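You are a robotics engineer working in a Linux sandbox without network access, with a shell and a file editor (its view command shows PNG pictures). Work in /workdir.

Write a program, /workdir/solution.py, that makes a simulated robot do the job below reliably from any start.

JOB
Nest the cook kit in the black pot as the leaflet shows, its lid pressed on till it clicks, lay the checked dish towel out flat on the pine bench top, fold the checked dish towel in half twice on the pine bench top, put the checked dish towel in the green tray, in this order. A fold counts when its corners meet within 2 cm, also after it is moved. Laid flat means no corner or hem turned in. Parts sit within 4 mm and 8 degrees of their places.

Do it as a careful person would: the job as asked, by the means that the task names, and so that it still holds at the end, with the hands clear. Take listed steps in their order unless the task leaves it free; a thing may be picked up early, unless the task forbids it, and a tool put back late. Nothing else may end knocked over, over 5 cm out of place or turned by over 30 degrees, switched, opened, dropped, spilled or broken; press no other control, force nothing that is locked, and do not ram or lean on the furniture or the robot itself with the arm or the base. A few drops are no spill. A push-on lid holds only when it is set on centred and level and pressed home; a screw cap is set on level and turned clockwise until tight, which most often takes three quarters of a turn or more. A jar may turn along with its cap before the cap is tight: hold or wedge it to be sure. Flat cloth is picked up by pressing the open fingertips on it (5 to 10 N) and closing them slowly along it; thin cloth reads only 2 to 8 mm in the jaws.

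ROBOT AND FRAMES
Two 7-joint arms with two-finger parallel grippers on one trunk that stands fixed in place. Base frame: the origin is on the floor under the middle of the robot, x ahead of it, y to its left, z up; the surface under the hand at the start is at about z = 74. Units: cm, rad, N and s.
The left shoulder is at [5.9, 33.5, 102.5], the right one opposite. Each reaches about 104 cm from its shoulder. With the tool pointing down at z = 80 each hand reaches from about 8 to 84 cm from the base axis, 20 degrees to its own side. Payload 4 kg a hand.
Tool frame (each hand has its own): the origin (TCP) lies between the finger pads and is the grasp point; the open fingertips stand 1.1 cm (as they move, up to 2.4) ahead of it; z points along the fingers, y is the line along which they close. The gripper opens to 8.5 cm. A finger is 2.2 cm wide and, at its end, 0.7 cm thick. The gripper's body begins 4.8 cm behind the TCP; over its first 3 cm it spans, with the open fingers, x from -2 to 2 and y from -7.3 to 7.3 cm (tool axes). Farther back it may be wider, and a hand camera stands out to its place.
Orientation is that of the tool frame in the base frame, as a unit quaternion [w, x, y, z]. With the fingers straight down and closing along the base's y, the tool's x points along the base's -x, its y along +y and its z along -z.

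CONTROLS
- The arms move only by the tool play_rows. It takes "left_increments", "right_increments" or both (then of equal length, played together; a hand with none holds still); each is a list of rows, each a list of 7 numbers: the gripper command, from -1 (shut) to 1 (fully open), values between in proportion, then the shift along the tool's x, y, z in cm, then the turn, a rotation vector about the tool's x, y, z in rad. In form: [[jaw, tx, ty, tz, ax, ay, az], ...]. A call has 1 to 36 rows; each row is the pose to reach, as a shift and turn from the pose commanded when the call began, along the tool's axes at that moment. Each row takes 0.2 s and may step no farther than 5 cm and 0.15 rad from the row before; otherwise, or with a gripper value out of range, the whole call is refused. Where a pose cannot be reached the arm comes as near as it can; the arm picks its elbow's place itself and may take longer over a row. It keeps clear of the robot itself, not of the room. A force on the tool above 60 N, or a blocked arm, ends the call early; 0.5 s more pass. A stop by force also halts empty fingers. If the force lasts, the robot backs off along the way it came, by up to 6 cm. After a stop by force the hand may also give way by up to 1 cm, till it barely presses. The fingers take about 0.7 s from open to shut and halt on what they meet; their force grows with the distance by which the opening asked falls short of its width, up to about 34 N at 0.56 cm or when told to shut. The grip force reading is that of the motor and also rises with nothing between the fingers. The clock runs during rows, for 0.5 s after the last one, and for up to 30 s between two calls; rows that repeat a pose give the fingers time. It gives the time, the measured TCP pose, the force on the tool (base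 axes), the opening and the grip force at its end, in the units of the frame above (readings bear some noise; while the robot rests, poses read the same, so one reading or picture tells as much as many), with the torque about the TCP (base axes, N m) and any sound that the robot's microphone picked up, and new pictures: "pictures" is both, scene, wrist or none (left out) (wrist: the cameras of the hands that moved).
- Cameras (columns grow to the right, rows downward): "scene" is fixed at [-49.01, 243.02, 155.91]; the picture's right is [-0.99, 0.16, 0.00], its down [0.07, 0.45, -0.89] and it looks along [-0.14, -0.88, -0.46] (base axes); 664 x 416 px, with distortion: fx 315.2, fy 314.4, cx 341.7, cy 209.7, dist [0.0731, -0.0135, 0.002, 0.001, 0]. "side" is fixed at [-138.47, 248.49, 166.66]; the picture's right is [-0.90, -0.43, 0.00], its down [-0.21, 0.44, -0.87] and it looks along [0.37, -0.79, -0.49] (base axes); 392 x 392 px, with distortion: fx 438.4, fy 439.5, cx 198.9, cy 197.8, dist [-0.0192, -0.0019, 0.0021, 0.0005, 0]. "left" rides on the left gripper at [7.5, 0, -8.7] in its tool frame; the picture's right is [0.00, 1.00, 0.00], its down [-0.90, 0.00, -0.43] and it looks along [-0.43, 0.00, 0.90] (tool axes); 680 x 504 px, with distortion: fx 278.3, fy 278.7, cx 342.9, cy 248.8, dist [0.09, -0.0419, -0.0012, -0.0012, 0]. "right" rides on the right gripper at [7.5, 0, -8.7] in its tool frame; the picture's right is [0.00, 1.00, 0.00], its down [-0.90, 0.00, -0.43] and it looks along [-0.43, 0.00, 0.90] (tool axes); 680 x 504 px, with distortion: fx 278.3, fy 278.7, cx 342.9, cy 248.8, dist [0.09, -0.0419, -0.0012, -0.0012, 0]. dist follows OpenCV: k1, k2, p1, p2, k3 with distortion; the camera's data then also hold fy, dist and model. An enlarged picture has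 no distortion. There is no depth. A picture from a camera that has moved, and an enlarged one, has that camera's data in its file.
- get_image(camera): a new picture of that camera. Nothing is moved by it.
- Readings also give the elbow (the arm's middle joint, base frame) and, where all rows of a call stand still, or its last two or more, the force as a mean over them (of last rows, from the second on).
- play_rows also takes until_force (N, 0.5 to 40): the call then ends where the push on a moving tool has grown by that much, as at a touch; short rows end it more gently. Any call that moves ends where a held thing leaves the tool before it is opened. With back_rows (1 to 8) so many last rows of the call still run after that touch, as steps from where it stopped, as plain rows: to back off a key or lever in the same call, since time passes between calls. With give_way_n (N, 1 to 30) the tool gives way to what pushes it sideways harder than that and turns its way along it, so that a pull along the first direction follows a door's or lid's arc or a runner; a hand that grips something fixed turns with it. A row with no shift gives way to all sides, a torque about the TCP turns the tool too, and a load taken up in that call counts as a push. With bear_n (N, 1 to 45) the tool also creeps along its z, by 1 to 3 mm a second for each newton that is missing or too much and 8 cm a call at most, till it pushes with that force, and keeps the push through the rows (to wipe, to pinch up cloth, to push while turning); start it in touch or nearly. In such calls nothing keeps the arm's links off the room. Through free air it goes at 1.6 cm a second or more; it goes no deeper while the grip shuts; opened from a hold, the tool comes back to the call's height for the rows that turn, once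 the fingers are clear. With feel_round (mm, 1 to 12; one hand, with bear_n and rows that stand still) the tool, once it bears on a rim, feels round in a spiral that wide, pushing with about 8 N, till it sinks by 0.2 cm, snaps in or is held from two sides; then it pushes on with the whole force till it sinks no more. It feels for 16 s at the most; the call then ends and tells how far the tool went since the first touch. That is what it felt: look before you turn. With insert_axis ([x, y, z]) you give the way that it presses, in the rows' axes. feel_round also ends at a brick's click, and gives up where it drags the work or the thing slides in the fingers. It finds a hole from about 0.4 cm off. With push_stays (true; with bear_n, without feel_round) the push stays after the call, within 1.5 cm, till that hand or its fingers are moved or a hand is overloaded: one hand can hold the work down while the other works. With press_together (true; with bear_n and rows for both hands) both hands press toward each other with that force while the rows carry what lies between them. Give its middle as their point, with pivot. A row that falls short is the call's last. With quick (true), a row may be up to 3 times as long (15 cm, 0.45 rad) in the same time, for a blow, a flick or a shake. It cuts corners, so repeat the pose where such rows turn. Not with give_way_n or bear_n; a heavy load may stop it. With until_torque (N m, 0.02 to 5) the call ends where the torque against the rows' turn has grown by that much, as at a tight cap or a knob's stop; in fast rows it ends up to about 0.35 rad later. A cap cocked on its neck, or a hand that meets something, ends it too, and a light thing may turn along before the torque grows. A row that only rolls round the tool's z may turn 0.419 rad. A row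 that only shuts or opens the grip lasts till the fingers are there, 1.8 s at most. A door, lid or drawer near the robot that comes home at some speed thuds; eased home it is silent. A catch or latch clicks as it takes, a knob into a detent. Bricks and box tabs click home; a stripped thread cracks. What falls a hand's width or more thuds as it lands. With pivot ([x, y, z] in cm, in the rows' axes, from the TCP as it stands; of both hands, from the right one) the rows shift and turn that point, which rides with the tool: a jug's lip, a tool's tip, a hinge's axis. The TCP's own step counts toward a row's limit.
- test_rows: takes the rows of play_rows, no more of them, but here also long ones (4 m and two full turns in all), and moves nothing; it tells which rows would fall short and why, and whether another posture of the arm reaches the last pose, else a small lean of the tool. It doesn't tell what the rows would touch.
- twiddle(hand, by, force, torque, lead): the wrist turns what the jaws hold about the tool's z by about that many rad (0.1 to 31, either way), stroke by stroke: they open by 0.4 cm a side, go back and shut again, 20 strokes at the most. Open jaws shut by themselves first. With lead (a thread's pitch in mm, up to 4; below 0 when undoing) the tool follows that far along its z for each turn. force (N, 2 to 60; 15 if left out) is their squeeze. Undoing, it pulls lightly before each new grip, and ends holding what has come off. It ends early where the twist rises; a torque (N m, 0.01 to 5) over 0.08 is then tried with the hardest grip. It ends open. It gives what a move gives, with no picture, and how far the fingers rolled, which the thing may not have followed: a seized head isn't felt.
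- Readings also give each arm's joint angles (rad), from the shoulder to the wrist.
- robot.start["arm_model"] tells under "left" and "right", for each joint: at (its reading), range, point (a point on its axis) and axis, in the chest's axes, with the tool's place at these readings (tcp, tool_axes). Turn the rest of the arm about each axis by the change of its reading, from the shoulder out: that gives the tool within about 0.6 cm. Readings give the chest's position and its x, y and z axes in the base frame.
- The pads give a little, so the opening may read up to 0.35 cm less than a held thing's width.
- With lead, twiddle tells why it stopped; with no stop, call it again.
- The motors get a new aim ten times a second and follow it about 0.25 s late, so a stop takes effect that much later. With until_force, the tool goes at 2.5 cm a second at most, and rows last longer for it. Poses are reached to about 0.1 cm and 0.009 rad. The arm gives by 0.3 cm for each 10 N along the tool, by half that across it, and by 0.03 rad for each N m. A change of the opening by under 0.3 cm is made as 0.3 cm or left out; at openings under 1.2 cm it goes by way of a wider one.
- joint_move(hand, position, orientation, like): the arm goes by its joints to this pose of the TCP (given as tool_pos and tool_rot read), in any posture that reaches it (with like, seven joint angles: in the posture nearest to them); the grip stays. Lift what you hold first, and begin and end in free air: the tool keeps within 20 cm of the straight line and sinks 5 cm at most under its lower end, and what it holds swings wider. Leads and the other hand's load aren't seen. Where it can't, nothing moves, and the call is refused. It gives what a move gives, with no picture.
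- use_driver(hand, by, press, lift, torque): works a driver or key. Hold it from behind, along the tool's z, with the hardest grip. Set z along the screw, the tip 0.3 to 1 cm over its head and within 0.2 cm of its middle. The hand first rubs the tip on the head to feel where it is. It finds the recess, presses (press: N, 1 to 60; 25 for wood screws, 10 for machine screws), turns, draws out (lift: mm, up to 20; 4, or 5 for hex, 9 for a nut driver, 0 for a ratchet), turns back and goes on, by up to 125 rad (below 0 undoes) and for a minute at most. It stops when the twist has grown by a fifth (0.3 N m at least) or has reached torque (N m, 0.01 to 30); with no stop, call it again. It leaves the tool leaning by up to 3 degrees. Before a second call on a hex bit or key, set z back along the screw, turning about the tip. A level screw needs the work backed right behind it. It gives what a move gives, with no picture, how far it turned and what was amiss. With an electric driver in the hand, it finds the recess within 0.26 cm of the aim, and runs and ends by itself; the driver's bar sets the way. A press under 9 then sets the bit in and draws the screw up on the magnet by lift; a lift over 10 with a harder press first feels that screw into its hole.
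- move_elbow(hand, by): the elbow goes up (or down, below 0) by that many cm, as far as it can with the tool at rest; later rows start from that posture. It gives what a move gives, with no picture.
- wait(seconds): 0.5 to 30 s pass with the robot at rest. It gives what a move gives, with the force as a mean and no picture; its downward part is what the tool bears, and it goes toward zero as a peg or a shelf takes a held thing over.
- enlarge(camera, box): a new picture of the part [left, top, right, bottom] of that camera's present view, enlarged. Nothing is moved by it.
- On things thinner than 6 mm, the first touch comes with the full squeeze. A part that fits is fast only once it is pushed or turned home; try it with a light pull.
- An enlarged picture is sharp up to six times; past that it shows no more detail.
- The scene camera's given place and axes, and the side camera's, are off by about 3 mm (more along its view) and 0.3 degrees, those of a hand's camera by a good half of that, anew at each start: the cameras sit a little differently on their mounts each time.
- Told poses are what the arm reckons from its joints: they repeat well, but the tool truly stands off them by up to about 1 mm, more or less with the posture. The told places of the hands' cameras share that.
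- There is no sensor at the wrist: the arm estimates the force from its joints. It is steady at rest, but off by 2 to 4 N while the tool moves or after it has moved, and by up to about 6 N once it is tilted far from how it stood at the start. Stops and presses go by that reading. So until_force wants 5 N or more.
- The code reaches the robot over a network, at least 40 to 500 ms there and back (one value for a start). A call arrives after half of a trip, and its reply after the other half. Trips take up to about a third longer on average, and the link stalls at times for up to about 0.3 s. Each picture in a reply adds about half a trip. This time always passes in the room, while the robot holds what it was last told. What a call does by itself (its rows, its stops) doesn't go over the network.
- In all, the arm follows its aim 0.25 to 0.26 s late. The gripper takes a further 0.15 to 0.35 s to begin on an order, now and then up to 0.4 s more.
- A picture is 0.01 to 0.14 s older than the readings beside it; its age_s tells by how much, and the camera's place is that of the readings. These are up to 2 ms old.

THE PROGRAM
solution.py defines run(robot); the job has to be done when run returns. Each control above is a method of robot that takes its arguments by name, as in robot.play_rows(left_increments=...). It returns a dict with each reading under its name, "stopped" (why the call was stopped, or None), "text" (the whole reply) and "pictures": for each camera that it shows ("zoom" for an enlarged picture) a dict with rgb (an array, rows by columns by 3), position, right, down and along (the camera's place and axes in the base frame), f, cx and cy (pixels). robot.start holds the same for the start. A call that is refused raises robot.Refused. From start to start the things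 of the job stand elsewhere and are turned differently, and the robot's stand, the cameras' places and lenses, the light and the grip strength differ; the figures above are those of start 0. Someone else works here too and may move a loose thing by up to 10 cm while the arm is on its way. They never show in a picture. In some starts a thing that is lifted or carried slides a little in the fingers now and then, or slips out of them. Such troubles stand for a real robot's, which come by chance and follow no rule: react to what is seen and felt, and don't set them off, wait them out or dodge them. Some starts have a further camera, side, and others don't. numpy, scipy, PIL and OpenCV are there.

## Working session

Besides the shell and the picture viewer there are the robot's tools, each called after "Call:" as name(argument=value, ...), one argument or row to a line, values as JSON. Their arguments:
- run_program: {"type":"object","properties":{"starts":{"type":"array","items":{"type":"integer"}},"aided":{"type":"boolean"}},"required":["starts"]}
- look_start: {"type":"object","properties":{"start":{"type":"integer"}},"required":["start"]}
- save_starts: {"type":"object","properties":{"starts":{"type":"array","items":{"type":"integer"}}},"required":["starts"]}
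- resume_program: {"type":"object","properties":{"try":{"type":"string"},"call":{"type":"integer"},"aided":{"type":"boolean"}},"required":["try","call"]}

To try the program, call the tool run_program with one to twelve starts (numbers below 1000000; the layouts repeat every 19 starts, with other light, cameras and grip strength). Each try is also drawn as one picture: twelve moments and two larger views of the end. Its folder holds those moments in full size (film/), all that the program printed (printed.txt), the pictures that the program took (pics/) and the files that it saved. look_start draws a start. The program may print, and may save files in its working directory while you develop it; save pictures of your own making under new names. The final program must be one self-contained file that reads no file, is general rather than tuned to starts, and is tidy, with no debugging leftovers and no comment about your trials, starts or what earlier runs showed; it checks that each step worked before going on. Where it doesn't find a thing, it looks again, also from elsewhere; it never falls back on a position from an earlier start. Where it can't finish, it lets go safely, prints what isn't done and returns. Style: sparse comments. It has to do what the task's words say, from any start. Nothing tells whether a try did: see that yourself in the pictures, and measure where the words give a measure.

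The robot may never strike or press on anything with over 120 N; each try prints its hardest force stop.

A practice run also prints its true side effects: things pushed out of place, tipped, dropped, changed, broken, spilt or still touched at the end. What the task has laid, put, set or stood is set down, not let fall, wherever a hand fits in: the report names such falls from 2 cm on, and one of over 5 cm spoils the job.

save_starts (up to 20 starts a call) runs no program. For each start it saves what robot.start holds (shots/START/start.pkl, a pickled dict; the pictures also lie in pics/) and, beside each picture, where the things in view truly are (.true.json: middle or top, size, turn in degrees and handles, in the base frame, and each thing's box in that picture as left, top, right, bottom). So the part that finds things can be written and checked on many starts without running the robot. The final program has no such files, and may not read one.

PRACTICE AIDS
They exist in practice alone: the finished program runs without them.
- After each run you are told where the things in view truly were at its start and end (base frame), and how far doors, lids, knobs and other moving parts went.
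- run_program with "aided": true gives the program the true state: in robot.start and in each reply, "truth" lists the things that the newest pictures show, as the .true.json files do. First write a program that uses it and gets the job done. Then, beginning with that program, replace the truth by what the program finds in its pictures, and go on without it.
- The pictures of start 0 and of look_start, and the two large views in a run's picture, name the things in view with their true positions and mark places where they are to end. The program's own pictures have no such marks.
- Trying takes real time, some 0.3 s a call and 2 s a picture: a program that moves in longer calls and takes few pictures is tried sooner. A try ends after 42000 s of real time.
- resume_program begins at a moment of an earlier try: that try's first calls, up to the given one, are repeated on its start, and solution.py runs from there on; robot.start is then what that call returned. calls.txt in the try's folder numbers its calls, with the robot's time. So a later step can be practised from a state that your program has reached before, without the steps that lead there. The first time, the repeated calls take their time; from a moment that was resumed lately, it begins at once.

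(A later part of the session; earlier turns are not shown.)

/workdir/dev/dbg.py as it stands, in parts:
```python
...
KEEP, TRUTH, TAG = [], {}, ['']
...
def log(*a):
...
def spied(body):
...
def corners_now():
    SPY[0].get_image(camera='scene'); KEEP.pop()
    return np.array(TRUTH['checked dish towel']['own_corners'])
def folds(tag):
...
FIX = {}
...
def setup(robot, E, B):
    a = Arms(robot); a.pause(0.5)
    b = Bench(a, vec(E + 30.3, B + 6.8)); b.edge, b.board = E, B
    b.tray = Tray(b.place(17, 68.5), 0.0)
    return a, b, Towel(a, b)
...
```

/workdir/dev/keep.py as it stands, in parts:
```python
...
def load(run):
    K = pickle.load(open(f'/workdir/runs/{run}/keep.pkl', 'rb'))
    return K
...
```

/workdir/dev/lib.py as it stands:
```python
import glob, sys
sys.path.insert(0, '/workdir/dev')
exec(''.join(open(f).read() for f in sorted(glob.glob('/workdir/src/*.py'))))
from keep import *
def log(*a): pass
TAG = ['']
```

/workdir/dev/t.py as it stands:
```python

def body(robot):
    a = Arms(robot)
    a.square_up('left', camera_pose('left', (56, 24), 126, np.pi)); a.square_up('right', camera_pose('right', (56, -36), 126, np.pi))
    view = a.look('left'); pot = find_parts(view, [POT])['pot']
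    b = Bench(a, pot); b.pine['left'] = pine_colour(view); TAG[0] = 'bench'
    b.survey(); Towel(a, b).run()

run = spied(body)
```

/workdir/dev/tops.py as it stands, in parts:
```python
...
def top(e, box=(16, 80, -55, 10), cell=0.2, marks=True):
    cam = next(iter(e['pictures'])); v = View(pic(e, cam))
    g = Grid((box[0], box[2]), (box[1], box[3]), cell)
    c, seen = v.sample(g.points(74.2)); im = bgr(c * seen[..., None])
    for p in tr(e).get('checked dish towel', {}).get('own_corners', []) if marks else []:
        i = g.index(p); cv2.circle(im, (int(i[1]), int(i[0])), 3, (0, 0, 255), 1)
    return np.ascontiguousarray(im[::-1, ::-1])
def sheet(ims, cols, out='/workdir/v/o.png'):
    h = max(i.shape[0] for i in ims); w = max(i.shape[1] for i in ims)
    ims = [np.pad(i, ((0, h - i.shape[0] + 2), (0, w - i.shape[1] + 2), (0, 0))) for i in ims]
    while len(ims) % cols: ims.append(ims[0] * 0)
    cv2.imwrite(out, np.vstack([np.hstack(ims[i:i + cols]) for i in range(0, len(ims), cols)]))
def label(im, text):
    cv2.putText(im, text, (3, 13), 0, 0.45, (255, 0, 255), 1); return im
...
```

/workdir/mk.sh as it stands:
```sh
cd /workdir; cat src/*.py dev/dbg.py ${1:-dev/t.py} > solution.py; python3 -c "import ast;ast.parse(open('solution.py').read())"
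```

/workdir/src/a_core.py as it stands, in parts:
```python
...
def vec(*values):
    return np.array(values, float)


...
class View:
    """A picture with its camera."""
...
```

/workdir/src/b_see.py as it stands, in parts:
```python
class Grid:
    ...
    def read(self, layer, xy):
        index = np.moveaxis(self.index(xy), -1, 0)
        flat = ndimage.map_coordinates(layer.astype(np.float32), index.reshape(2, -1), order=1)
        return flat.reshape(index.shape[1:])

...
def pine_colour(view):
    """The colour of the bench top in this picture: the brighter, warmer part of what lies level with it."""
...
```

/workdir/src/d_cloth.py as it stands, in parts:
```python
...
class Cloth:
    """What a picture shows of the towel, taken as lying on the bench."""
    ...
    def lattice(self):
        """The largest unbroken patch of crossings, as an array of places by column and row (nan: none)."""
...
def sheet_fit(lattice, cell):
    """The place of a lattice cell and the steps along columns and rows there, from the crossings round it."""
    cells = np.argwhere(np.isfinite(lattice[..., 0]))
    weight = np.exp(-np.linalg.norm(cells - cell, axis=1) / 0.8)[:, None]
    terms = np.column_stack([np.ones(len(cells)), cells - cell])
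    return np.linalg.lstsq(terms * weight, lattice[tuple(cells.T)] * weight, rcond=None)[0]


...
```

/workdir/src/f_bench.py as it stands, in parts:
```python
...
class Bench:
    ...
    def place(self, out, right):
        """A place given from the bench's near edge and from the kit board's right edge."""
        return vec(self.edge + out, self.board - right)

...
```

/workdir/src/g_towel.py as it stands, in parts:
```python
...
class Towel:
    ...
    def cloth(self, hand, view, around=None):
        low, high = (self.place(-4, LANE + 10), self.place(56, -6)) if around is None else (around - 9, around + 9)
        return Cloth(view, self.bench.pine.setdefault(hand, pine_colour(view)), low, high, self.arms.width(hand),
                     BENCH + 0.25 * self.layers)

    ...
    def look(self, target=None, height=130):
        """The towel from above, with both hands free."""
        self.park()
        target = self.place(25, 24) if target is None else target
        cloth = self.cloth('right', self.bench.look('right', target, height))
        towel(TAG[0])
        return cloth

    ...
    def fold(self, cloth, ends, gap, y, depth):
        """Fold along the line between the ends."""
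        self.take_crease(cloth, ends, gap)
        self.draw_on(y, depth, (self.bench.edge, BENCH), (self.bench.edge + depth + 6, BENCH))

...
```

Call:
resume_program(
  try="038_start101",
  call=109,
  aided=true,
)

```text
start 101: the program ran to its end; ended at 421 s after 68 calls; force stops 0; side effects: camp tray was pushed out of place; picture: runs/041_start101/film.png
truly, at the start (base frame, cm): windscreen ring middle [52.2, 21.5, 77.7], turned -166.0 degrees; brass dish middle [29.2, 27.1, 75.9], turned 143.0 degrees; purple can stove middle [41.5, 24.5, 77.2], turned -90.0 degrees; orange flame cover middle [41.3, 7.5, 76.7], turned -90.0 degrees; white fuel measure middle [40.5, 16.2, 75.7], turned -90.0 degrees; billy lid middle [31.3, 10.0, 76.3], turned -90.0 degrees; checked dish towel middle [52.2, -15.7, 76.6], its own corners [[53.8, -29.5, 74.1], [48.5, -17.6, 74.1], [58.5, -6.3, 74.1], [48.2, -20.0, 77.8]], 16% lying open; pine bench top top [61.5, -20.5, 74.0], turned 90.0 degrees; camp tray top [43.7, -54.5, 74.4], turned -82.0 degrees; black billy pot middle [52.3, 8.8, 78.8], turned -90.0 degrees; cook kit board middle [42.5, 16.0, 75.0], turned -90.0 degrees
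truly, at the end (base frame, cm): windscreen ring middle [52.2, 21.5, 77.7], turned -166.0 degrees; brass dish middle [29.2, 27.1, 75.9], turned 143.0 degrees; purple can stove middle [41.5, 24.5, 77.2], turned -90.0 degrees; orange flame cover middle [41.3, 7.5, 76.7], turned -90.0 degrees; billy lid middle [31.3, 10.0, 76.3], turned -90.0 degrees; checked dish towel middle [36.2, -44.6, 75.6], its own corners [[24.7, -50.4, 75.4], [24.8, -47.1, 75.1], [29.6, -29.6, 74.5], [29.5, -34.0, 74.7]], 31% lying open; pine bench top top [61.5, -20.5, 74.0], turned 90.0 degrees; camp tray top [38.8, -41.6, 74.4], turned -90.0 degrees; green tray middle [38.8, -41.6, 75.5], turned -90.0 degrees; cook kit board middle [42.5, 16.0, 75.0], turned -90.0 degrees; black billy pot middle [52.3, 8.8, 78.8], turned -90.0 degrees
```

```bash
cd /workdir; grep -v "towel\|tray\|rim" runs/$(ls runs | tail -1)/log.txt | cut -c1-200
```

```text
[4 287s p1] RESULT pick gap2 5.00
[6 291s p2]   shift [0.08, 0.12] 0.96
[7 291s p3]   shift [0.29, -0.04] 0.99
[12 307s p3]   pinched l 0.84/10 r 0.36/28
[13 309s p3]   pinched l 0.68/27 r 0.36/28
[14 312s p3]   pinched l 0.72/21 r 0.36/28
[15 314s p3]   pinched l 0.76/18 r 0.36/28
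[22 326s p5] RESULT hang [[0.0, -2.5, -2.5], [-0.5, 1.4, 0.9], [0.9, 2.4, 1.4], [-0.4, -1.2, 0.3]]
[25 333s p5]   by index [[-2.6, -2.5, 0.1], [1.1, 1.6, 0.6], [1.5, 2.4, 0.1], [-0.1, -1.4, 0.4]]
[25 333s p5] RESULT laid max 6.4 [[-1.2, -3.0, -0.2], [-3.7, -4.1, -0.5], [0.4, 0.8, -0.5]]
[31 345s p6]   by index [[-2.5, -2.6, 0.1], [1.1, 1.5, 0.6], [1.5, 2.4, 0.1], [-0.0, -1.4, 0.4]]
[31 345s p6] RESULT fold2 max 6.4 [[-1.1, -3.0, -0.2], [-3.6, -4.1, -0.5], [0.4, 0.9, -0.5]]
[31 345s p6]   outline [18.95, 24.13]
[44 372s p9] RESULT pick stow [4.0, 1.2, 1.0]
[46 377s p10]   shift [0.29, 0.25] 0.97
[47 377s p11]   shift [0.21, -0.46] 0.93
[52 388s p11]   pinched l 0.20/28 r 0.24/8
[53 390s p11]   pinched l 0.20/28 r 0.20/27
[59 400s p13] RESULT hang [[2.5, -9.6, -3.2], [1.7, -6.6, -3.5], [-0.9, 10.0, 3.2], [-3.3, 6.3, 3.6]]
[62 407s p13] RESULT laid bottom-top L [0.1, 4.3, -0.2] R [0.1, 3.3, -0.2]
[68 420s p14] RESULT stowed bottom-top L [0.1, 4.4, -0.2] R [0.1, 3.3, -0.3]
```

```bash
cd /workdir && python3 - <<'E'
exec(open('/workdir/dev/tops.py').read().split("if __name__")[0])
K=load('041_start101')
ims=[label(cv2.resize(bgr(np.clip(pic(K[i])['rgb']*1.8,0,255)),(400,297)),str(i)) for i in (4,5,12)]+[label(top(K[1],(18,53,-42,2),0.11),'1'),label(top(K[6],(18,53,-35,5),0.11),'6'),label(top(K[14],(18,55,-60,-22),0.11),'14')]
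sheet(ims,3)
E
```

```text
(no output)
```

View /workdir/v/o.png

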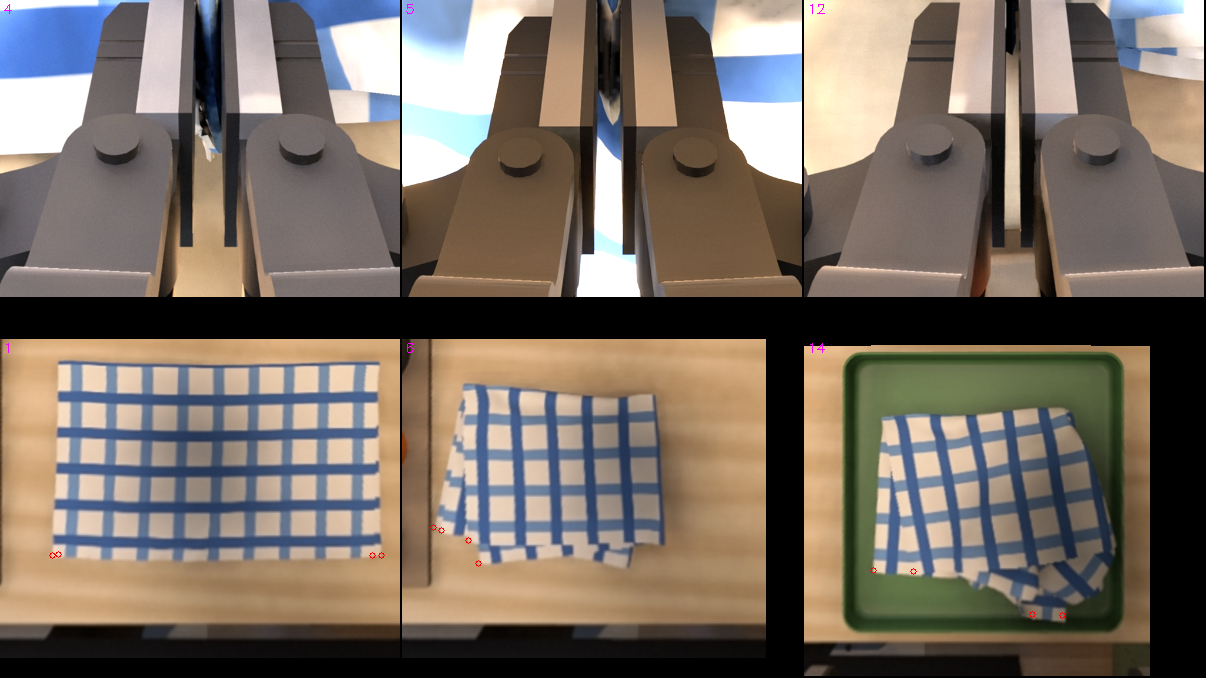

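```bash
cd /workdir && python3 - <<'E'
import glob,re,numpy as np
L=[];S=[]
for f in glob.glob('runs/*/log.txt'):
    for l in open(f):
        m=re.search(r' (0\.9\d|1\.0+|1|0\.8\d) top [\d.]+ (?:sides )?([\d.]+) ([\d.]+) ([\d.]+) ([\d.]+)',l)
        if m:
            s=list(map(float,m.groups()[1:])); L+=[s[0],s[2]]; S+=[s[1],s[3]]
print(sorted(set(L))); print(sorted(set(S)))
E
python3 - <<'E'
exec(open('/workdir/dev/tops.py').read().split("if __name__")[0])
K=load('038_start101')
ims=[label(top(K[i],b,0.045),str(i)) for i,b in ((6,(40,64,-30,-2)),)]
K=load('041_start101'); ims.append(label(top(K[14],(22,46,-58,-30),0.045),'14'))
sheet(ims,2)
E
```

```text
[31.4, 34.7, 36.4, 36.7, 37.0, 37.2, 38.4, 39.1, 39.7, 39.8, 39.9, 40.0, 40.2, 40.5, 40.6, 40.7, 41.1, 41.4, 41.5, 41.6, 41.7, 41.8, 41.9, 42.0, 42.1, 42.2, 42.3, 42.4, 42.5, 42.6, 42.7, 42.8, 42.9, 43.0, 43.1, 43.2, 43.3, 43.4, 43.5, 43.6, 43.7]
[17.2, 20.6, 21.2, 26.2, 30.7, 31.3, 32.6, 32.8, 32.9, 33.3, 33.4, 33.5, 33.6, 33.7, 33.8, 34.0, 34.1, 34.2, 34.3, 34.4, 34.5, 34.6, 34.7, 34.8, 34.9, 35.0, 35.1, 35.2, 35.3, 35.4, 35.5, 35.6, 35.7, 35.8]
```

View /workdir/v/o.png

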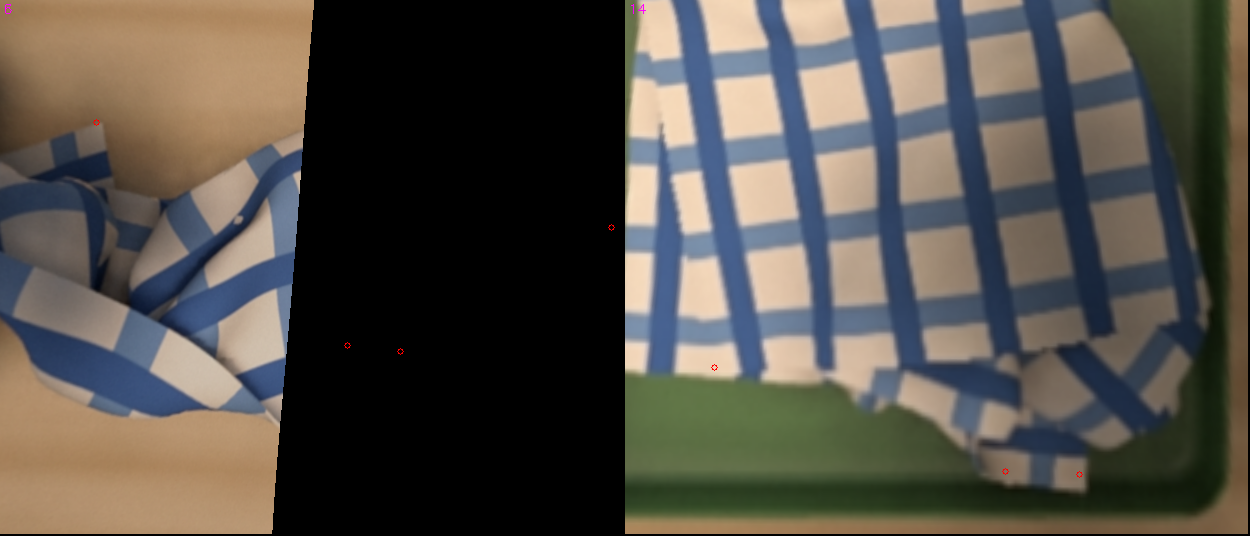

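```bash
cd /workdir && cat > dev/t_f3.py <<'E'

def body(robot):
    a, b, t = setup(robot, 21.75, 2.0); t.layers = 2; f = t.fingers
    a.mount['left'] += vec(-0.37, 0.04, 0); a.mount['right'] += vec(-0.02, 0.04, 0)
    FIX.update(close=1)
    TAG[0] = 'state'; cloth = t.look(b.place(18, 22), 118); lattice = cloth.lattice()
    if lattice[4, -1, 0] < lattice[4, 0, 0]: lattice = lattice[:, ::-1]
    ends = [sheet_fit(lattice, (4, row))[0] + vec(0, OFFSET) for row in (0.05, 4.45)]
    log(ends, corners_now())
    t.fold(cloth, ends, 6.4, -12.5, 17.8)
    t.layers = 4; t.look(b.place(18, 22), 118); folds('fold2')

OFFSET = -1.6
run = spied(body)
E
sh mk.sh dev/t_f3.py
```

```text
(no output)
```

Call:
resume_program(
  try="038_start101",
  call=109,
  aided=true,
)

```text
start 101: the program ran to its end; ended at 347 s after 30 calls; force stops 0; side effects: camp tray was pushed out of place; picture: runs/042_start101/film.png
truly, at the start (base frame, cm): windscreen ring middle [52.2, 21.5, 77.7], turned -166.0 degrees; brass dish middle [29.2, 27.1, 75.9], turned 143.0 degrees; purple can stove middle [41.5, 24.5, 77.2], turned -90.0 degrees; orange flame cover middle [41.3, 7.5, 76.7], turned -90.0 degrees; white fuel measure middle [40.5, 16.2, 75.7], turned -90.0 degrees; billy lid middle [31.3, 10.0, 76.3], turned -90.0 degrees; checked dish towel middle [52.2, -15.7, 76.6], its own corners [[53.8, -29.5, 74.1], [48.5, -17.6, 74.1], [58.5, -6.3, 74.1], [48.2, -20.0, 77.8]], 16% lying open; pine bench top top [61.5, -20.5, 74.0], turned 90.0 degrees; camp tray top [43.7, -54.5, 74.4], turned -82.0 degrees; black billy pot middle [52.3, 8.8, 78.8], turned -90.0 degrees; cook kit board middle [42.5, 16.0, 75.0], turned -90.0 degrees
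truly, at the end (base frame, cm): windscreen ring middle [52.2, 21.5, 77.7], turned -166.0 degrees; brass dish middle [29.2, 27.1, 75.9], turned 143.0 degrees; purple can stove middle [41.5, 24.5, 77.2], turned -90.0 degrees; orange flame cover middle [41.3, 7.5, 76.7], turned -90.0 degrees; white fuel measure middle [40.5, 16.2, 75.7], turned -90.0 degrees; billy lid middle [31.3, 10.0, 76.3], turned -90.0 degrees; checked dish towel middle [40.2, -12.3, 74.4], its own corners [[30.6, -4.8, 74.5], [30.7, -1.5, 74.6], [31.2, -0.7, 74.1], [33.9, -2.7, 74.4]], 28% lying open; pine bench top top [61.5, -20.5, 74.0], turned 90.0 degrees; camp tray top [39.0, -66.6, 74.4], turned -90.0 degrees; cook kit board middle [42.5, 16.0, 75.0], turned -90.0 degrees; black billy pot middle [52.3, 8.8, 78.8], turned -90.0 degrees
```

```bash
cd /workdir; grep -v "towel\|tray\|rim" runs/$(ls runs | tail -1)/log.txt | cut -c1-200
```

```text
[5 287s p1] [[30.93, -23.21], [48.13, -23.84]] [[29.3, -40.0, 74.1], [29.4, -4.4, 74.1], [29.3, -3.8, 74.7], [29.3, -39.0, 74.3]]
[7 292s p2]   shift [0.12, 0.12] 0.95
[8 292s p3]   shift [0.29, -0.04] 0.99
[13 309s p3]   pinched l 0.36/28 r 0.64/2
[14 315s p3]   pinched l 0.36/28 r 0.44/8
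[15 317s p3]   pinched l 0.36/28 r 0.36/28
[21 327s p5] RESULT hang [[-0.6, -2.3, -0.7], [-0.0, 1.0, -1.2], [1.5, 1.7, -0.7], [-0.8, -0.4, 2.5]]
[24 334s p5]   by index [[-0.8, -2.3, 0.5], [-0.8, 1.0, 0.6], [-0.3, 1.9, 0.1], [1.8, -0.6, 0.4]]
[24 334s p5] RESULT laid max 4.2 [[0.0, -3.3, -0.1], [2.6, -1.6, -0.2], [0.5, 0.9, -0.5]]
[30 346s p6]   by index [[-1.0, -2.4, 0.5], [-0.9, 0.9, 0.6], [-0.4, 1.7, 0.1], [2.3, -0.3, 0.4]]
[30 346s p6] RESULT fold2 max 4.1 [[-0.1, -3.3, -0.1], [3.2, -1.2, -0.2], [0.5, 0.8, -0.5]]
```

```bash
cd /workdir && python3 - <<'E'
exec(open('/workdir/dev/tops.py').read().split("if __name__")[0])
np.set_printoptions(linewidth=200,precision=1,suppress=True)
K=load('042_start101'); v=View(pic(K[1])); c=Cloth(v,pine_colour(v),(18,-62),(78,8),8.5,74.5)
L=c.lattice(); print(L[...,1].T); print(L[...,0].T)
ims=[label(top(K[1],(25,55,-44,0),0.07),'1'),label(top(K[6],(25,55,-28,4),0.07),'6')]
sheet(ims,2)
E
```

```text
[[-37.4 -33.6 -29.8 -26.  -22.  -18.2 -14.4 -10.4  -6.6]
 [-37.4 -33.4 -29.6 -25.8 -22.  -18.2 -14.2 -10.4  -6.4]
 [-37.2 -33.4 -29.4 -25.6 -21.8 -18.  -14.2 -10.2  -6.4]
 [-37.2 -33.4 -29.4 -25.6 -21.8 -17.8 -14.  -10.   -6.2]
 [-37.2 -33.2 -29.4 -25.4 -21.6 -17.8 -13.8 -10.   -6. ]]
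[[46.6 46.6 46.4 46.4 46.2 46.4 46.4 46.6 46.6]
 [42.6 42.6 42.6 42.4 42.4 42.4 42.4 42.6 42.8]
 [38.8 38.8 38.6 38.6 38.4 38.4 38.6 38.6 38.8]
 [34.8 34.8 34.8 34.6 34.6 34.6 34.6 34.8 34.8]
 [31.  30.8 30.8 30.8 30.6 30.6 30.8 30.8 31. ]]
```

View /workdir/v/o.png

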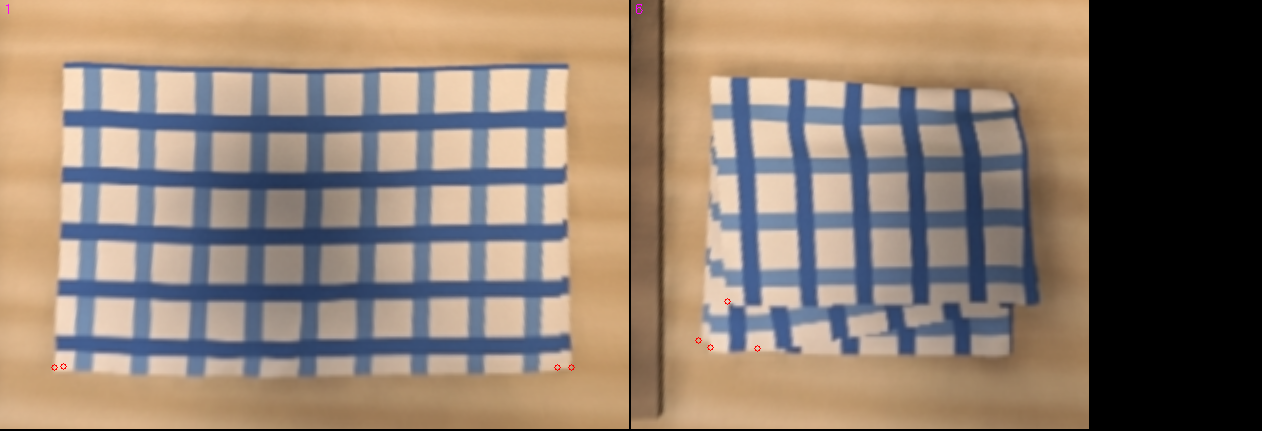

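```bash
cd /workdir && ls && wc -l src/*.py dev/*.py && cat mk.sh && cat src/a_core.py
```

```text
all_truth.txt
dev
mk.sh
pics
runs
shots
solution.py
src
start0
v
   289 src/a_core.py
   125 src/b_see.py
   352 src/c_kit.py
   156 src/d_cloth.py
   134 src/e_hands.py
   114 src/f_bench.py
   350 src/g_towel.py
   241 dev/a_core_old.py
    32 dev/base0.py
    91 dev/dbg.py
    17 dev/keep.py
    13 dev/kitdata.py
     6 dev/lib.py
    64 dev/mock.py
    15 dev/mont.py
     7 dev/pics.py
     8 dev/raw.py
     7 dev/res.py
    30 dev/see.py
     9 dev/t.py
    14 dev/t_f2.py
    14 dev/t_f3.py
    10 dev/t_kit.py
    21 dev/t_pinch.py
    24 dev/tops.py
     6 dev/truth.py
   159 dev/xlib.py
     7 dev/zooms.py
  2315 total
cd /workdir; cat src/*.py dev/dbg.py ${1:-dev/t.py} > solution.py; python3 -c "import ast;ast.parse(open('solution.py').read())"
"""Nest the cook kit, then flatten the dish towel, fold it twice and lay it in the tray."""
from collections import namedtuple
from itertools import permutations

import cv2
import numpy as np
from scipy import ndimage, optimize
from scipy.spatial.transform import Rotation

BENCH = 74.0
HANDS = ('left', 'right')
SIDE = {'left': 1.0, 'right': -1.0}
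SHOULDER = {hand: np.array([5.9, 33.5 * SIDE[hand], 102.5]) for hand in HANDS}
WRIST_LENGTH = 31.0
WRIST_RANGE = (25.4, 72.6)
CAMERA_OUT, CAMERA_BACK = 7.5, 8.7
OPEN = 8.5
DOWN = np.diag([-1.0, 1.0, -1.0])


class Failed(Exception):
    """A step cannot be finished."""


# ---------------------------------------------------------------- geometry

def vec(*values):
    return np.array(values, float)


def at(xy, z):
    return vec(xy[0], xy[1], z)


def norm(v):
    return float(np.linalg.norm(v))


def unit(v):
    return np.asarray(v, float) / max(norm(v), 1e-9)


def heading(angle):
    return vec(np.cos(angle), np.sin(angle))


def angle_of(v):
    return float(np.arctan2(v[1], v[0]))


def across(v):
    return vec(-v[1], v[0])


def wrap(angle, near=0.0, period=2 * np.pi):
    return near + (angle - near + period / 2) % period - period / 2


def tip_ahead(gap):
    """How far the fingertips stand ahead of the TCP at this opening."""
    return np.sqrt(5.75 ** 2 - (gap / 2 - 0.57) ** 2) - 3.32


class Pose(namedtuple('Pose', 'p yaw gap lean', defaults=[(0.0, 0.0)])):
    """TCP place, turn about the vertical, opening, and the way the fingers lean (rad).

    At yaw 0 the fingers close along y and the camera stands out toward -x.
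    """

    @property
    def matrix(self):
        tilt = Rotation.from_rotvec([self.lean[1], -self.lean[0], 0.0])
        return (tilt * Rotation.from_euler('z', self.yaw)).as_matrix() @ DOWN

    def but(self, **changes):
        return self._replace(**changes)

    def shifted(self, x=0.0, y=0.0, z=0.0):
        return self.but(p=self.p + vec(x, y, z))

    def blend(self, other, t):
        return Pose(self.p + (other.p - self.p) * t, self.yaw + (other.yaw - self.yaw) * t, other.gap,
                    np.add(self.lean, np.subtract(other.lean, self.lean) * t))


def easy_yaw(hand, xy):
    """The yaw in the middle of the wrist's range: the camera points away from the shoulder."""
    return angle_of(np.subtract(xy[:2], SHOULDER[hand][:2])) + np.pi * SIDE[hand]


def unwound(hand, pose):
    return pose.but(yaw=wrap(pose.yaw, easy_yaw(hand, pose.p)))


def twist(hand, xy, yaw):
    return abs(wrap(yaw - easy_yaw(hand, xy)))


def wrist_distance(hand, pose):
    return norm(pose.p - pose.matrix[:, 2] * WRIST_LENGTH - SHOULDER[hand])


def within_reach(hand, pose, limit=0.9):
    """The pose with the least further lean that the arm can reach."""
    outward = unit((pose.p - SHOULDER[hand])[:2])
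    way = outward if wrist_distance(hand, pose) > WRIST_RANGE[1] else -outward
    for lean in np.arange(0.0, limit, 0.02):
        leaned = pose.but(lean=np.add(pose.lean, way * lean))
        if WRIST_RANGE[0] <= wrist_distance(hand, leaned) <= WRIST_RANGE[1]:
            break
    return leaned


def camera_pose(hand, xy, height, yaw, gap=OPEN):
    """The pose that puts the hand's camera at this place, looking down."""
    pose = Pose(at(xy, height), yaw, gap)
    for _ in range(3):
        pose = pose.but(p=at(xy, height) - pose.matrix @ vec(CAMERA_OUT, 0.0, -CAMERA_BACK))
        pose = within_reach(hand, pose.but(lean=(0.0, 0.0)))
    return pose


def aimed_pose(hand, target, height, yaw=np.pi):
    """The pose that has this place on the bench in the middle of the camera's free view."""
    xy = vec(*target[:2])
    for _ in range(8):
        pose = camera_pose(hand, xy, height, yaw)
        ray = pose.matrix @ vec(-0.155, 0.0, 1.0)
        xy += 0.5 * (target[:2] - xy - ray[:2] * (BENCH - height) / ray[2])
    return pose


# ---------------------------------------------------------------- pictures

class View:
    """A picture with its camera."""

    def __init__(self, picture, correction=(0.0, 0.0, 0.0)):
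        self.rgb = np.asarray(picture['rgb'], np.float32)
        self.origin = np.asarray(picture['position'], float) + correction
        self.axes = np.array([picture['right'], picture['down'], picture['along']], float)
        self.focal = vec(picture['f'], picture.get('fy', picture['f']))
        self.centre = vec(picture['cx'], picture['cy'])
        self.dist = np.asarray(picture.get('dist', np.zeros(5)), float)

    def project(self, points):
        local = (np.asarray(points, float) - self.origin) @ self.axes.T
        depth = np.maximum(local[..., 2], 1e-3)
        x, y = local[..., 0] / depth, local[..., 1] / depth
        r2 = x * x + y * y
        k1, k2, p1, p2, k3 = self.dist
        radial = 1 + r2 * (k1 + r2 * (k2 + r2 * k3))
        u = x * radial + 2 * p1 * x * y + p2 * (r2 + 2 * x * x)
        v = y * radial + p1 * (r2 + 2 * y * y) + 2 * p2 * x * y
        pixels = np.stack([u, v], -1) * self.focal + self.centre
        pixels[r2 > 2.2] = -1e4
        return pixels

    def sample(self, points):
        """Colours at a 2-D array of points, and which of them the picture holds."""
        pixels = self.project(points).astype(np.float32)
        height, width = self.rgb.shape[:2]
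        seen = (pixels >= 1).all(-1) & (pixels[..., 0] < width - 2) & (pixels[..., 1] < height - 2)
        colours = cv2.remap(self.rgb, pixels[..., 0], pixels[..., 1], cv2.INTER_LINEAR,
                            borderMode=cv2.BORDER_REPLICATE)
        return colours, seen

    def past_fingers(self, points, gap=0.0):
        """Which of the points lie in the part of the picture that the fingers leave free."""
        column, row = np.moveaxis((self.project(points) - self.centre) / self.focal, -1, 0)
        return (row < 0.13) | (row < 0.55) & (abs(column) < 0.04 * (gap - 0.8))


# ---------------------------------------------------------------- the arms

class Arms:
    def __init__(self, robot):
        self.robot = robot
        self.last = robot.start
        self.gap = {hand: OPEN for hand in HANDS}
        self.mount = {hand: np.zeros(3) for hand in HANDS}
        self.sounds = []

    def note(self, reply):
        self.last = reply
        self.sounds += [line for line in reply['text'].splitlines() if line.startswith('heard')]
        return reply['stopped']

    def matrix(self, hand):
        w, x, y, z = self.last[hand + '_tool_rot']
        return Rotation.from_quat([x, y, z, w]).as_matrix()

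    def pose(self, hand):
        matrix = self.matrix(hand)
        lean = unit(matrix[:2, 2]) * np.arccos(np.clip(-matrix[2, 2], -1, 1))
        upright = Rotation.from_rotvec([-lean[1], lean[0], 0.0]).as_matrix() @ matrix
        yaw = np.arctan2(-upright[0, 1], upright[1, 1])
        return unwound(hand, Pose(vec(*self.last[hand + '_tool_pos']), yaw, self.gap[hand], lean))

    def width(self, hand):
        return self.last[hand + '_finger_gap']

    def squeeze(self, hand):
        return self.last[hand + '_grip_force']

    def force(self, hand):
        return vec(*self.last[hand + '_force'])

    def rows(self, hand, poses):
        p, matrix = self.pose(hand).p, self.matrix(hand)
        return [[float(np.clip(2 * pose.gap / OPEN - 1, -1, 1)), *map(float, matrix.T @ (pose.p - p)),
                 *map(float, Rotation.from_matrix(matrix.T @ pose.matrix).as_rotvec())] for pose in poses]

    def paths(self, legs, step, turn_step=0.13):
        """Rows along straight legs, each a {hand: pose}."""
        here = {hand: self.pose(hand) for hand in legs[0]}
        paths = {hand: [] for hand in here}
        for leg in legs:
            leg = {hand: unwound(hand, goal) for hand, goal in leg.items()}
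            count = 1
            for hand, goal in leg.items():
                turn = abs(goal.yaw - here[hand].yaw) + norm(np.subtract(goal.lean, here[hand].lean))
                count = max(count, int(np.ceil(max(norm(goal.p - here[hand].p) / step, turn / turn_step))))
            for hand, goal in leg.items():
                paths[hand] += [here[hand].blend(goal, (i + 1) / count) for i in range(count)]
                here[hand] = goal
        return paths

    def play(self, paths, **options):
        """Run equally long lists of poses; returns why they were stopped, or None."""
        while any(paths.values()):
            paths = self.paths([{hand: path[i] for hand, path in paths.items()}
                                for i in range(len(next(iter(paths.values()))))], 4.9, 0.148)
            part = {hand: path[:21] for hand, path in paths.items()}
            paths = {hand: path[21:] for hand, path in paths.items()}
            stopped = self.note(self.robot.play_rows(
                **{hand + '_increments': self.rows(hand, path) for hand, path in part.items()}, **options))
            self.gap.update({hand: path[-1].gap for hand, path in part.items()})
            if stopped:
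                return stopped
            if 'out of reach' in self.last['text'] and any(
                    norm(self.pose(hand).p - path[-1].p) > 1.5 for hand, path in part.items()):
                return 'out of reach'
        return None

    def both(self, *legs, step=4.0, **options):
        return self.play(self.paths(legs, step), **options)

    def move(self, hand, *poses, step=4.0, **options):
        return self.both(*[{hand: pose} for pose in poses], step=step, **options)

    def jaws(self, hands, gaps, **options):
        rows = [[float(np.clip(2 * gap / OPEN - 1, -1, 1))] + [0.0] * 6 for gap in gaps]
        self.gap.update({hand: gaps[-1] for hand in hands})
        return self.note(self.robot.play_rows(**{hand + '_increments': rows for hand in hands}, **options))

    def travel(self, hand, goal, height, **options):
        """Up to the height, across, and down to the goal."""
        here = self.pose(hand)
        poses = [within_reach(hand, goal.but(p=at(goal.p, max(height, goal.p[2]))))]
        if here.p[2] < height - 0.5:
            poses.insert(0, within_reach(hand, here.but(p=at(here.p, height))))
        if goal.p[2] < height - 0.01:
            poses.append(within_reach(hand, goal))
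        return self.move(hand, *poses, **options)

    def settle(self, hand, goal):
        """Take out what a move left over."""
        if norm(goal.p - self.pose(hand).p) > 0.07:
            self.move(hand, goal)

    def pause(self, seconds):
        self.note(self.robot.wait(seconds=seconds))

    def square_up(self, hand, pose):
        """Go to a pose in free air by the joints, with the elbow up and the wrist unwound."""
        pose = unwound(hand, pose)
        easy = easy_yaw(hand, pose.p)
        like = [-SIDE[hand] * wrap(easy - np.pi), 0.4, 0.0, 1.5, 0.0, 1.3, SIDE[hand] * (easy - pose.yaw)]
        x, y, z, w = map(float, Rotation.from_matrix(pose.matrix).as_quat())
        self.note(self.robot.joint_move(hand=hand, position=pose.p.tolist(), orientation=[w, x, y, z],
                                        like=[float(angle) for angle in like]))

    def look(self, hand, box=None):
        if box is None:
            picture = self.robot.get_image(camera=hand)['pictures'][hand]
        else:
            picture = self.robot.enlarge(camera=hand, box=[int(v) for v in box])['pictures']['zoom']
        return View(picture, self.matrix(hand) @ self.mount[hand])
```

```bash
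cd /workdir && cat src/e_hands.py
```

```text
# ---------------------------------------------------------------- handling cloth

# Two pinches on a level line: its middle, its direction from the right hand to the left, its length,
# and how far the hands turn outward on the way to it.
Line = namedtuple('Line', 'middle angle span toe', defaults=[0.0])


class Upset(Exception):
    """The cloth has moved, was missed or has slipped."""


def tip_pose(hand, tip, yaw, gap, lean=(0.0, 0.0)):
    """The pose that has the fingertips at this place, leaning further if it must to reach."""
    pose = Pose(tip, yaw, gap, lean)
    for _ in range(2):
        pose = within_reach(hand, pose.but(p=tip - pose.matrix[:, 2] * tip_ahead(gap), lean=lean))
    return pose.but(p=tip - pose.matrix[:, 2] * tip_ahead(gap))


def pinch_pose(hand, place, yaw, gap, obstacles, slack=0.7, lean=0.0):
    """The nearest pose to this one that keeps both fingertips level on the bench; None if there is none."""
    choices = [(more, turn) for more in np.arange(-12, 13) * 0.05 for turn in np.linspace(-slack, slack, 15)]
    for more, turn in sorted(choices, key=lambda pair: abs(pair[0]) + abs(pair[1])):
        pose = Pose(at(place, BENCH + 0.2), yaw + turn, gap, (lean + more) * heading(yaw + turn))
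        pose = pose.but(p=pose.p + vec(0, 0, 1.1 * abs(np.sin(lean + more))) - pose.matrix[:, 2] * tip_ahead(gap))
        if WRIST_RANGE[0] <= wrist_distance(hand, pose) <= WRIST_RANGE[1] and clearance(pose, obstacles) > 0.8:
            return pose
    return None


def least_twisted(hand, angle, stations):
    """This angle or its opposite, whichever winds the wrist less at the stations (place, turn by then)."""
    return min((angle, angle + np.pi), key=lambda yaw: max(twist(hand, xy, yaw + turn) for xy, turn in stations))


class Fingers:
    """Pinches, carries and lays cloth."""

    def __init__(self, arms):
        self.arms = arms

    def tip(self, hand):
        pose = self.arms.pose(hand)
        return pose.p + pose.matrix[:, 2] * tip_ahead(self.arms.width(hand))

    def holding(self, hand):
        return self.arms.gap[hand] == 0 and self.arms.width(hand) > 0.08

    def stroke(self, hands, gap, press, rows, anchor=(0.0, 0.0)):
        """Open or close steadily with the fingertips pressed on the bench; the finger toward `anchor` stays put."""
        paths = {}
        for hand in hands:
            here = self.arms.pose(hand)
            paths[hand] = [here.but(p=here.p - here.matrix[:, 2] * (tip_ahead(now) - tip_ahead(here.gap))
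                                    + at(anchor, 0) * (here.gap - now) / 2, gap=now)
                           for now in [*np.linspace(here.gap, gap, rows + 1)[1:], gap]]
        self.arms.play(paths, bear_n=press)
        self.arms.gap.update(dict.fromkeys(hands, gap))

    def pinch(self, poses, press, anchor):
        """Press the open fingertips on the cloth and close them along it; returns the hands that hold."""
        arms, hands = self.arms, list(poses)
        arms.both({hand: within_reach(hand, pose.shifted(z=3)) for hand, pose in poses.items()})
        arms.both({hand: pose.shifted(z=0.2) for hand, pose in poses.items()}, step=0.5, until_force=12)
        arms.play({hand: [arms.pose(hand).but(gap=pose.gap)] * 7 for hand, pose in poses.items()}, bear_n=press)
        self.stroke(hands, 0.0, press, 10, anchor)
        arms.both({hand: arms.pose(hand).shifted(z=0.4) for hand in hands})
        for _ in range(4):
            log('  pinched', *['%s %.2f/%.0f' % (hand[0], arms.width(hand), arms.squeeze(hand)) for hand in hands])
            weak = [hand for hand in hands if self.holding(hand) and (arms.squeeze(hand) < 15 or arms.width(hand) > 0.62)]
            if not weak:
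                break
            arms.jaws(weak, [max(arms.width(hand) for hand in weak) + 0.4, 0.0, 0.0])
        return [hand for hand in hands if self.holding(hand)]

    def spread(self, hands, gap, wipes=None):
        """Let go on the bench, smoothing out what was pinched up, and lift the hands."""
        arms = self.arms
        arms.jaws(hands, [0.0] * 4, bear_n=3)
        self.stroke(hands, gap, 3, 6)
        if wipes:
            arms.both({hand: arms.pose(hand).shifted(*wipes[hand]) for hand in hands}, step=0.5, bear_n=3)
        self.withdraw(hands)

    def withdraw(self, hands, rise=9.0):
        self.arms.both({hand: within_reach(hand, self.arms.pose(hand).shifted(z=rise)) for hand in hands}, step=2.5)

    def line(self):
        left, right = self.tip('left'), self.tip('right')
        return Line((left + right) / 2, wrap(angle_of(left - right), np.pi / 2), norm((left - right)[:2]))

    def check(self, hands, stopped):
        if not all(self.holding(hand) for hand in hands) or stopped and 'force on the tool changed' not in stopped:
            raise Upset(stopped)

    def lead(self, hand, *tips, turn=0.0, step=4.0):
        """Move one pinch through these places."""
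        yaw = self.arms.pose(hand).yaw + turn
        self.check([hand], self.arms.move(hand, *[tip_pose(hand, tip, yaw, 0.0) for tip in tips], step=step))

    def carry(self, *lines, step=3.0, **options):
        """Move both pinches through these lines; the hands turn with the line."""
        here = self.line()
        start = {hand: self.arms.pose(hand) for hand in HANDS}
        turns = {hand: start[hand].yaw - here.angle for hand in HANDS}
        slope = self.tip('left')[2] - here.middle[2]
        paths = {hand: [] for hand in HANDS}
        for goal in lines:
            swing = abs(goal.angle - here.angle)
            length = norm(goal.middle - here.middle) + (swing * here.span + abs(goal.span - here.span)) / 2
            count = int(np.ceil(max((length + abs(slope)) / step, (swing + abs(goal.toe - here.toe)) / 0.09, 1)))
            for t in np.arange(1, count + 1) / count:
                middle, angle, span, toe = (a + (b - a) * t for a, b in zip(here, goal))
                for hand in HANDS:
                    tip = middle + SIDE[hand] * at(heading(angle) * span / 2, slope * (1 - t))
                    yaw = angle + turns[hand] + SIDE[hand] * toe
                    paths[hand].append(tip_pose(hand, tip, yaw, 0.0, self.splay(hand, angle, span)))
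            here, slope = goal, 0.0
        stopped = self.arms.play(paths, **options)
        self.check(HANDS, stopped)
        return stopped

    @staticmethod
    def splay(hand, angle, span):
        """The lean that keeps two hands apart when their pinches are close."""
        return -SIDE[hand] * heading(angle) * 0.2 * ramp(span, 24, 19)

    def stretch(self, limit):
        """Draw the hands apart until the cloth between them is taut; returns their distance."""
        if self.carry(self.line()._replace(span=limit), step=0.5, until_force=7):
            self.carry(self.line()._replace(span=self.line().span - 0.9))
        return self.line().span
```

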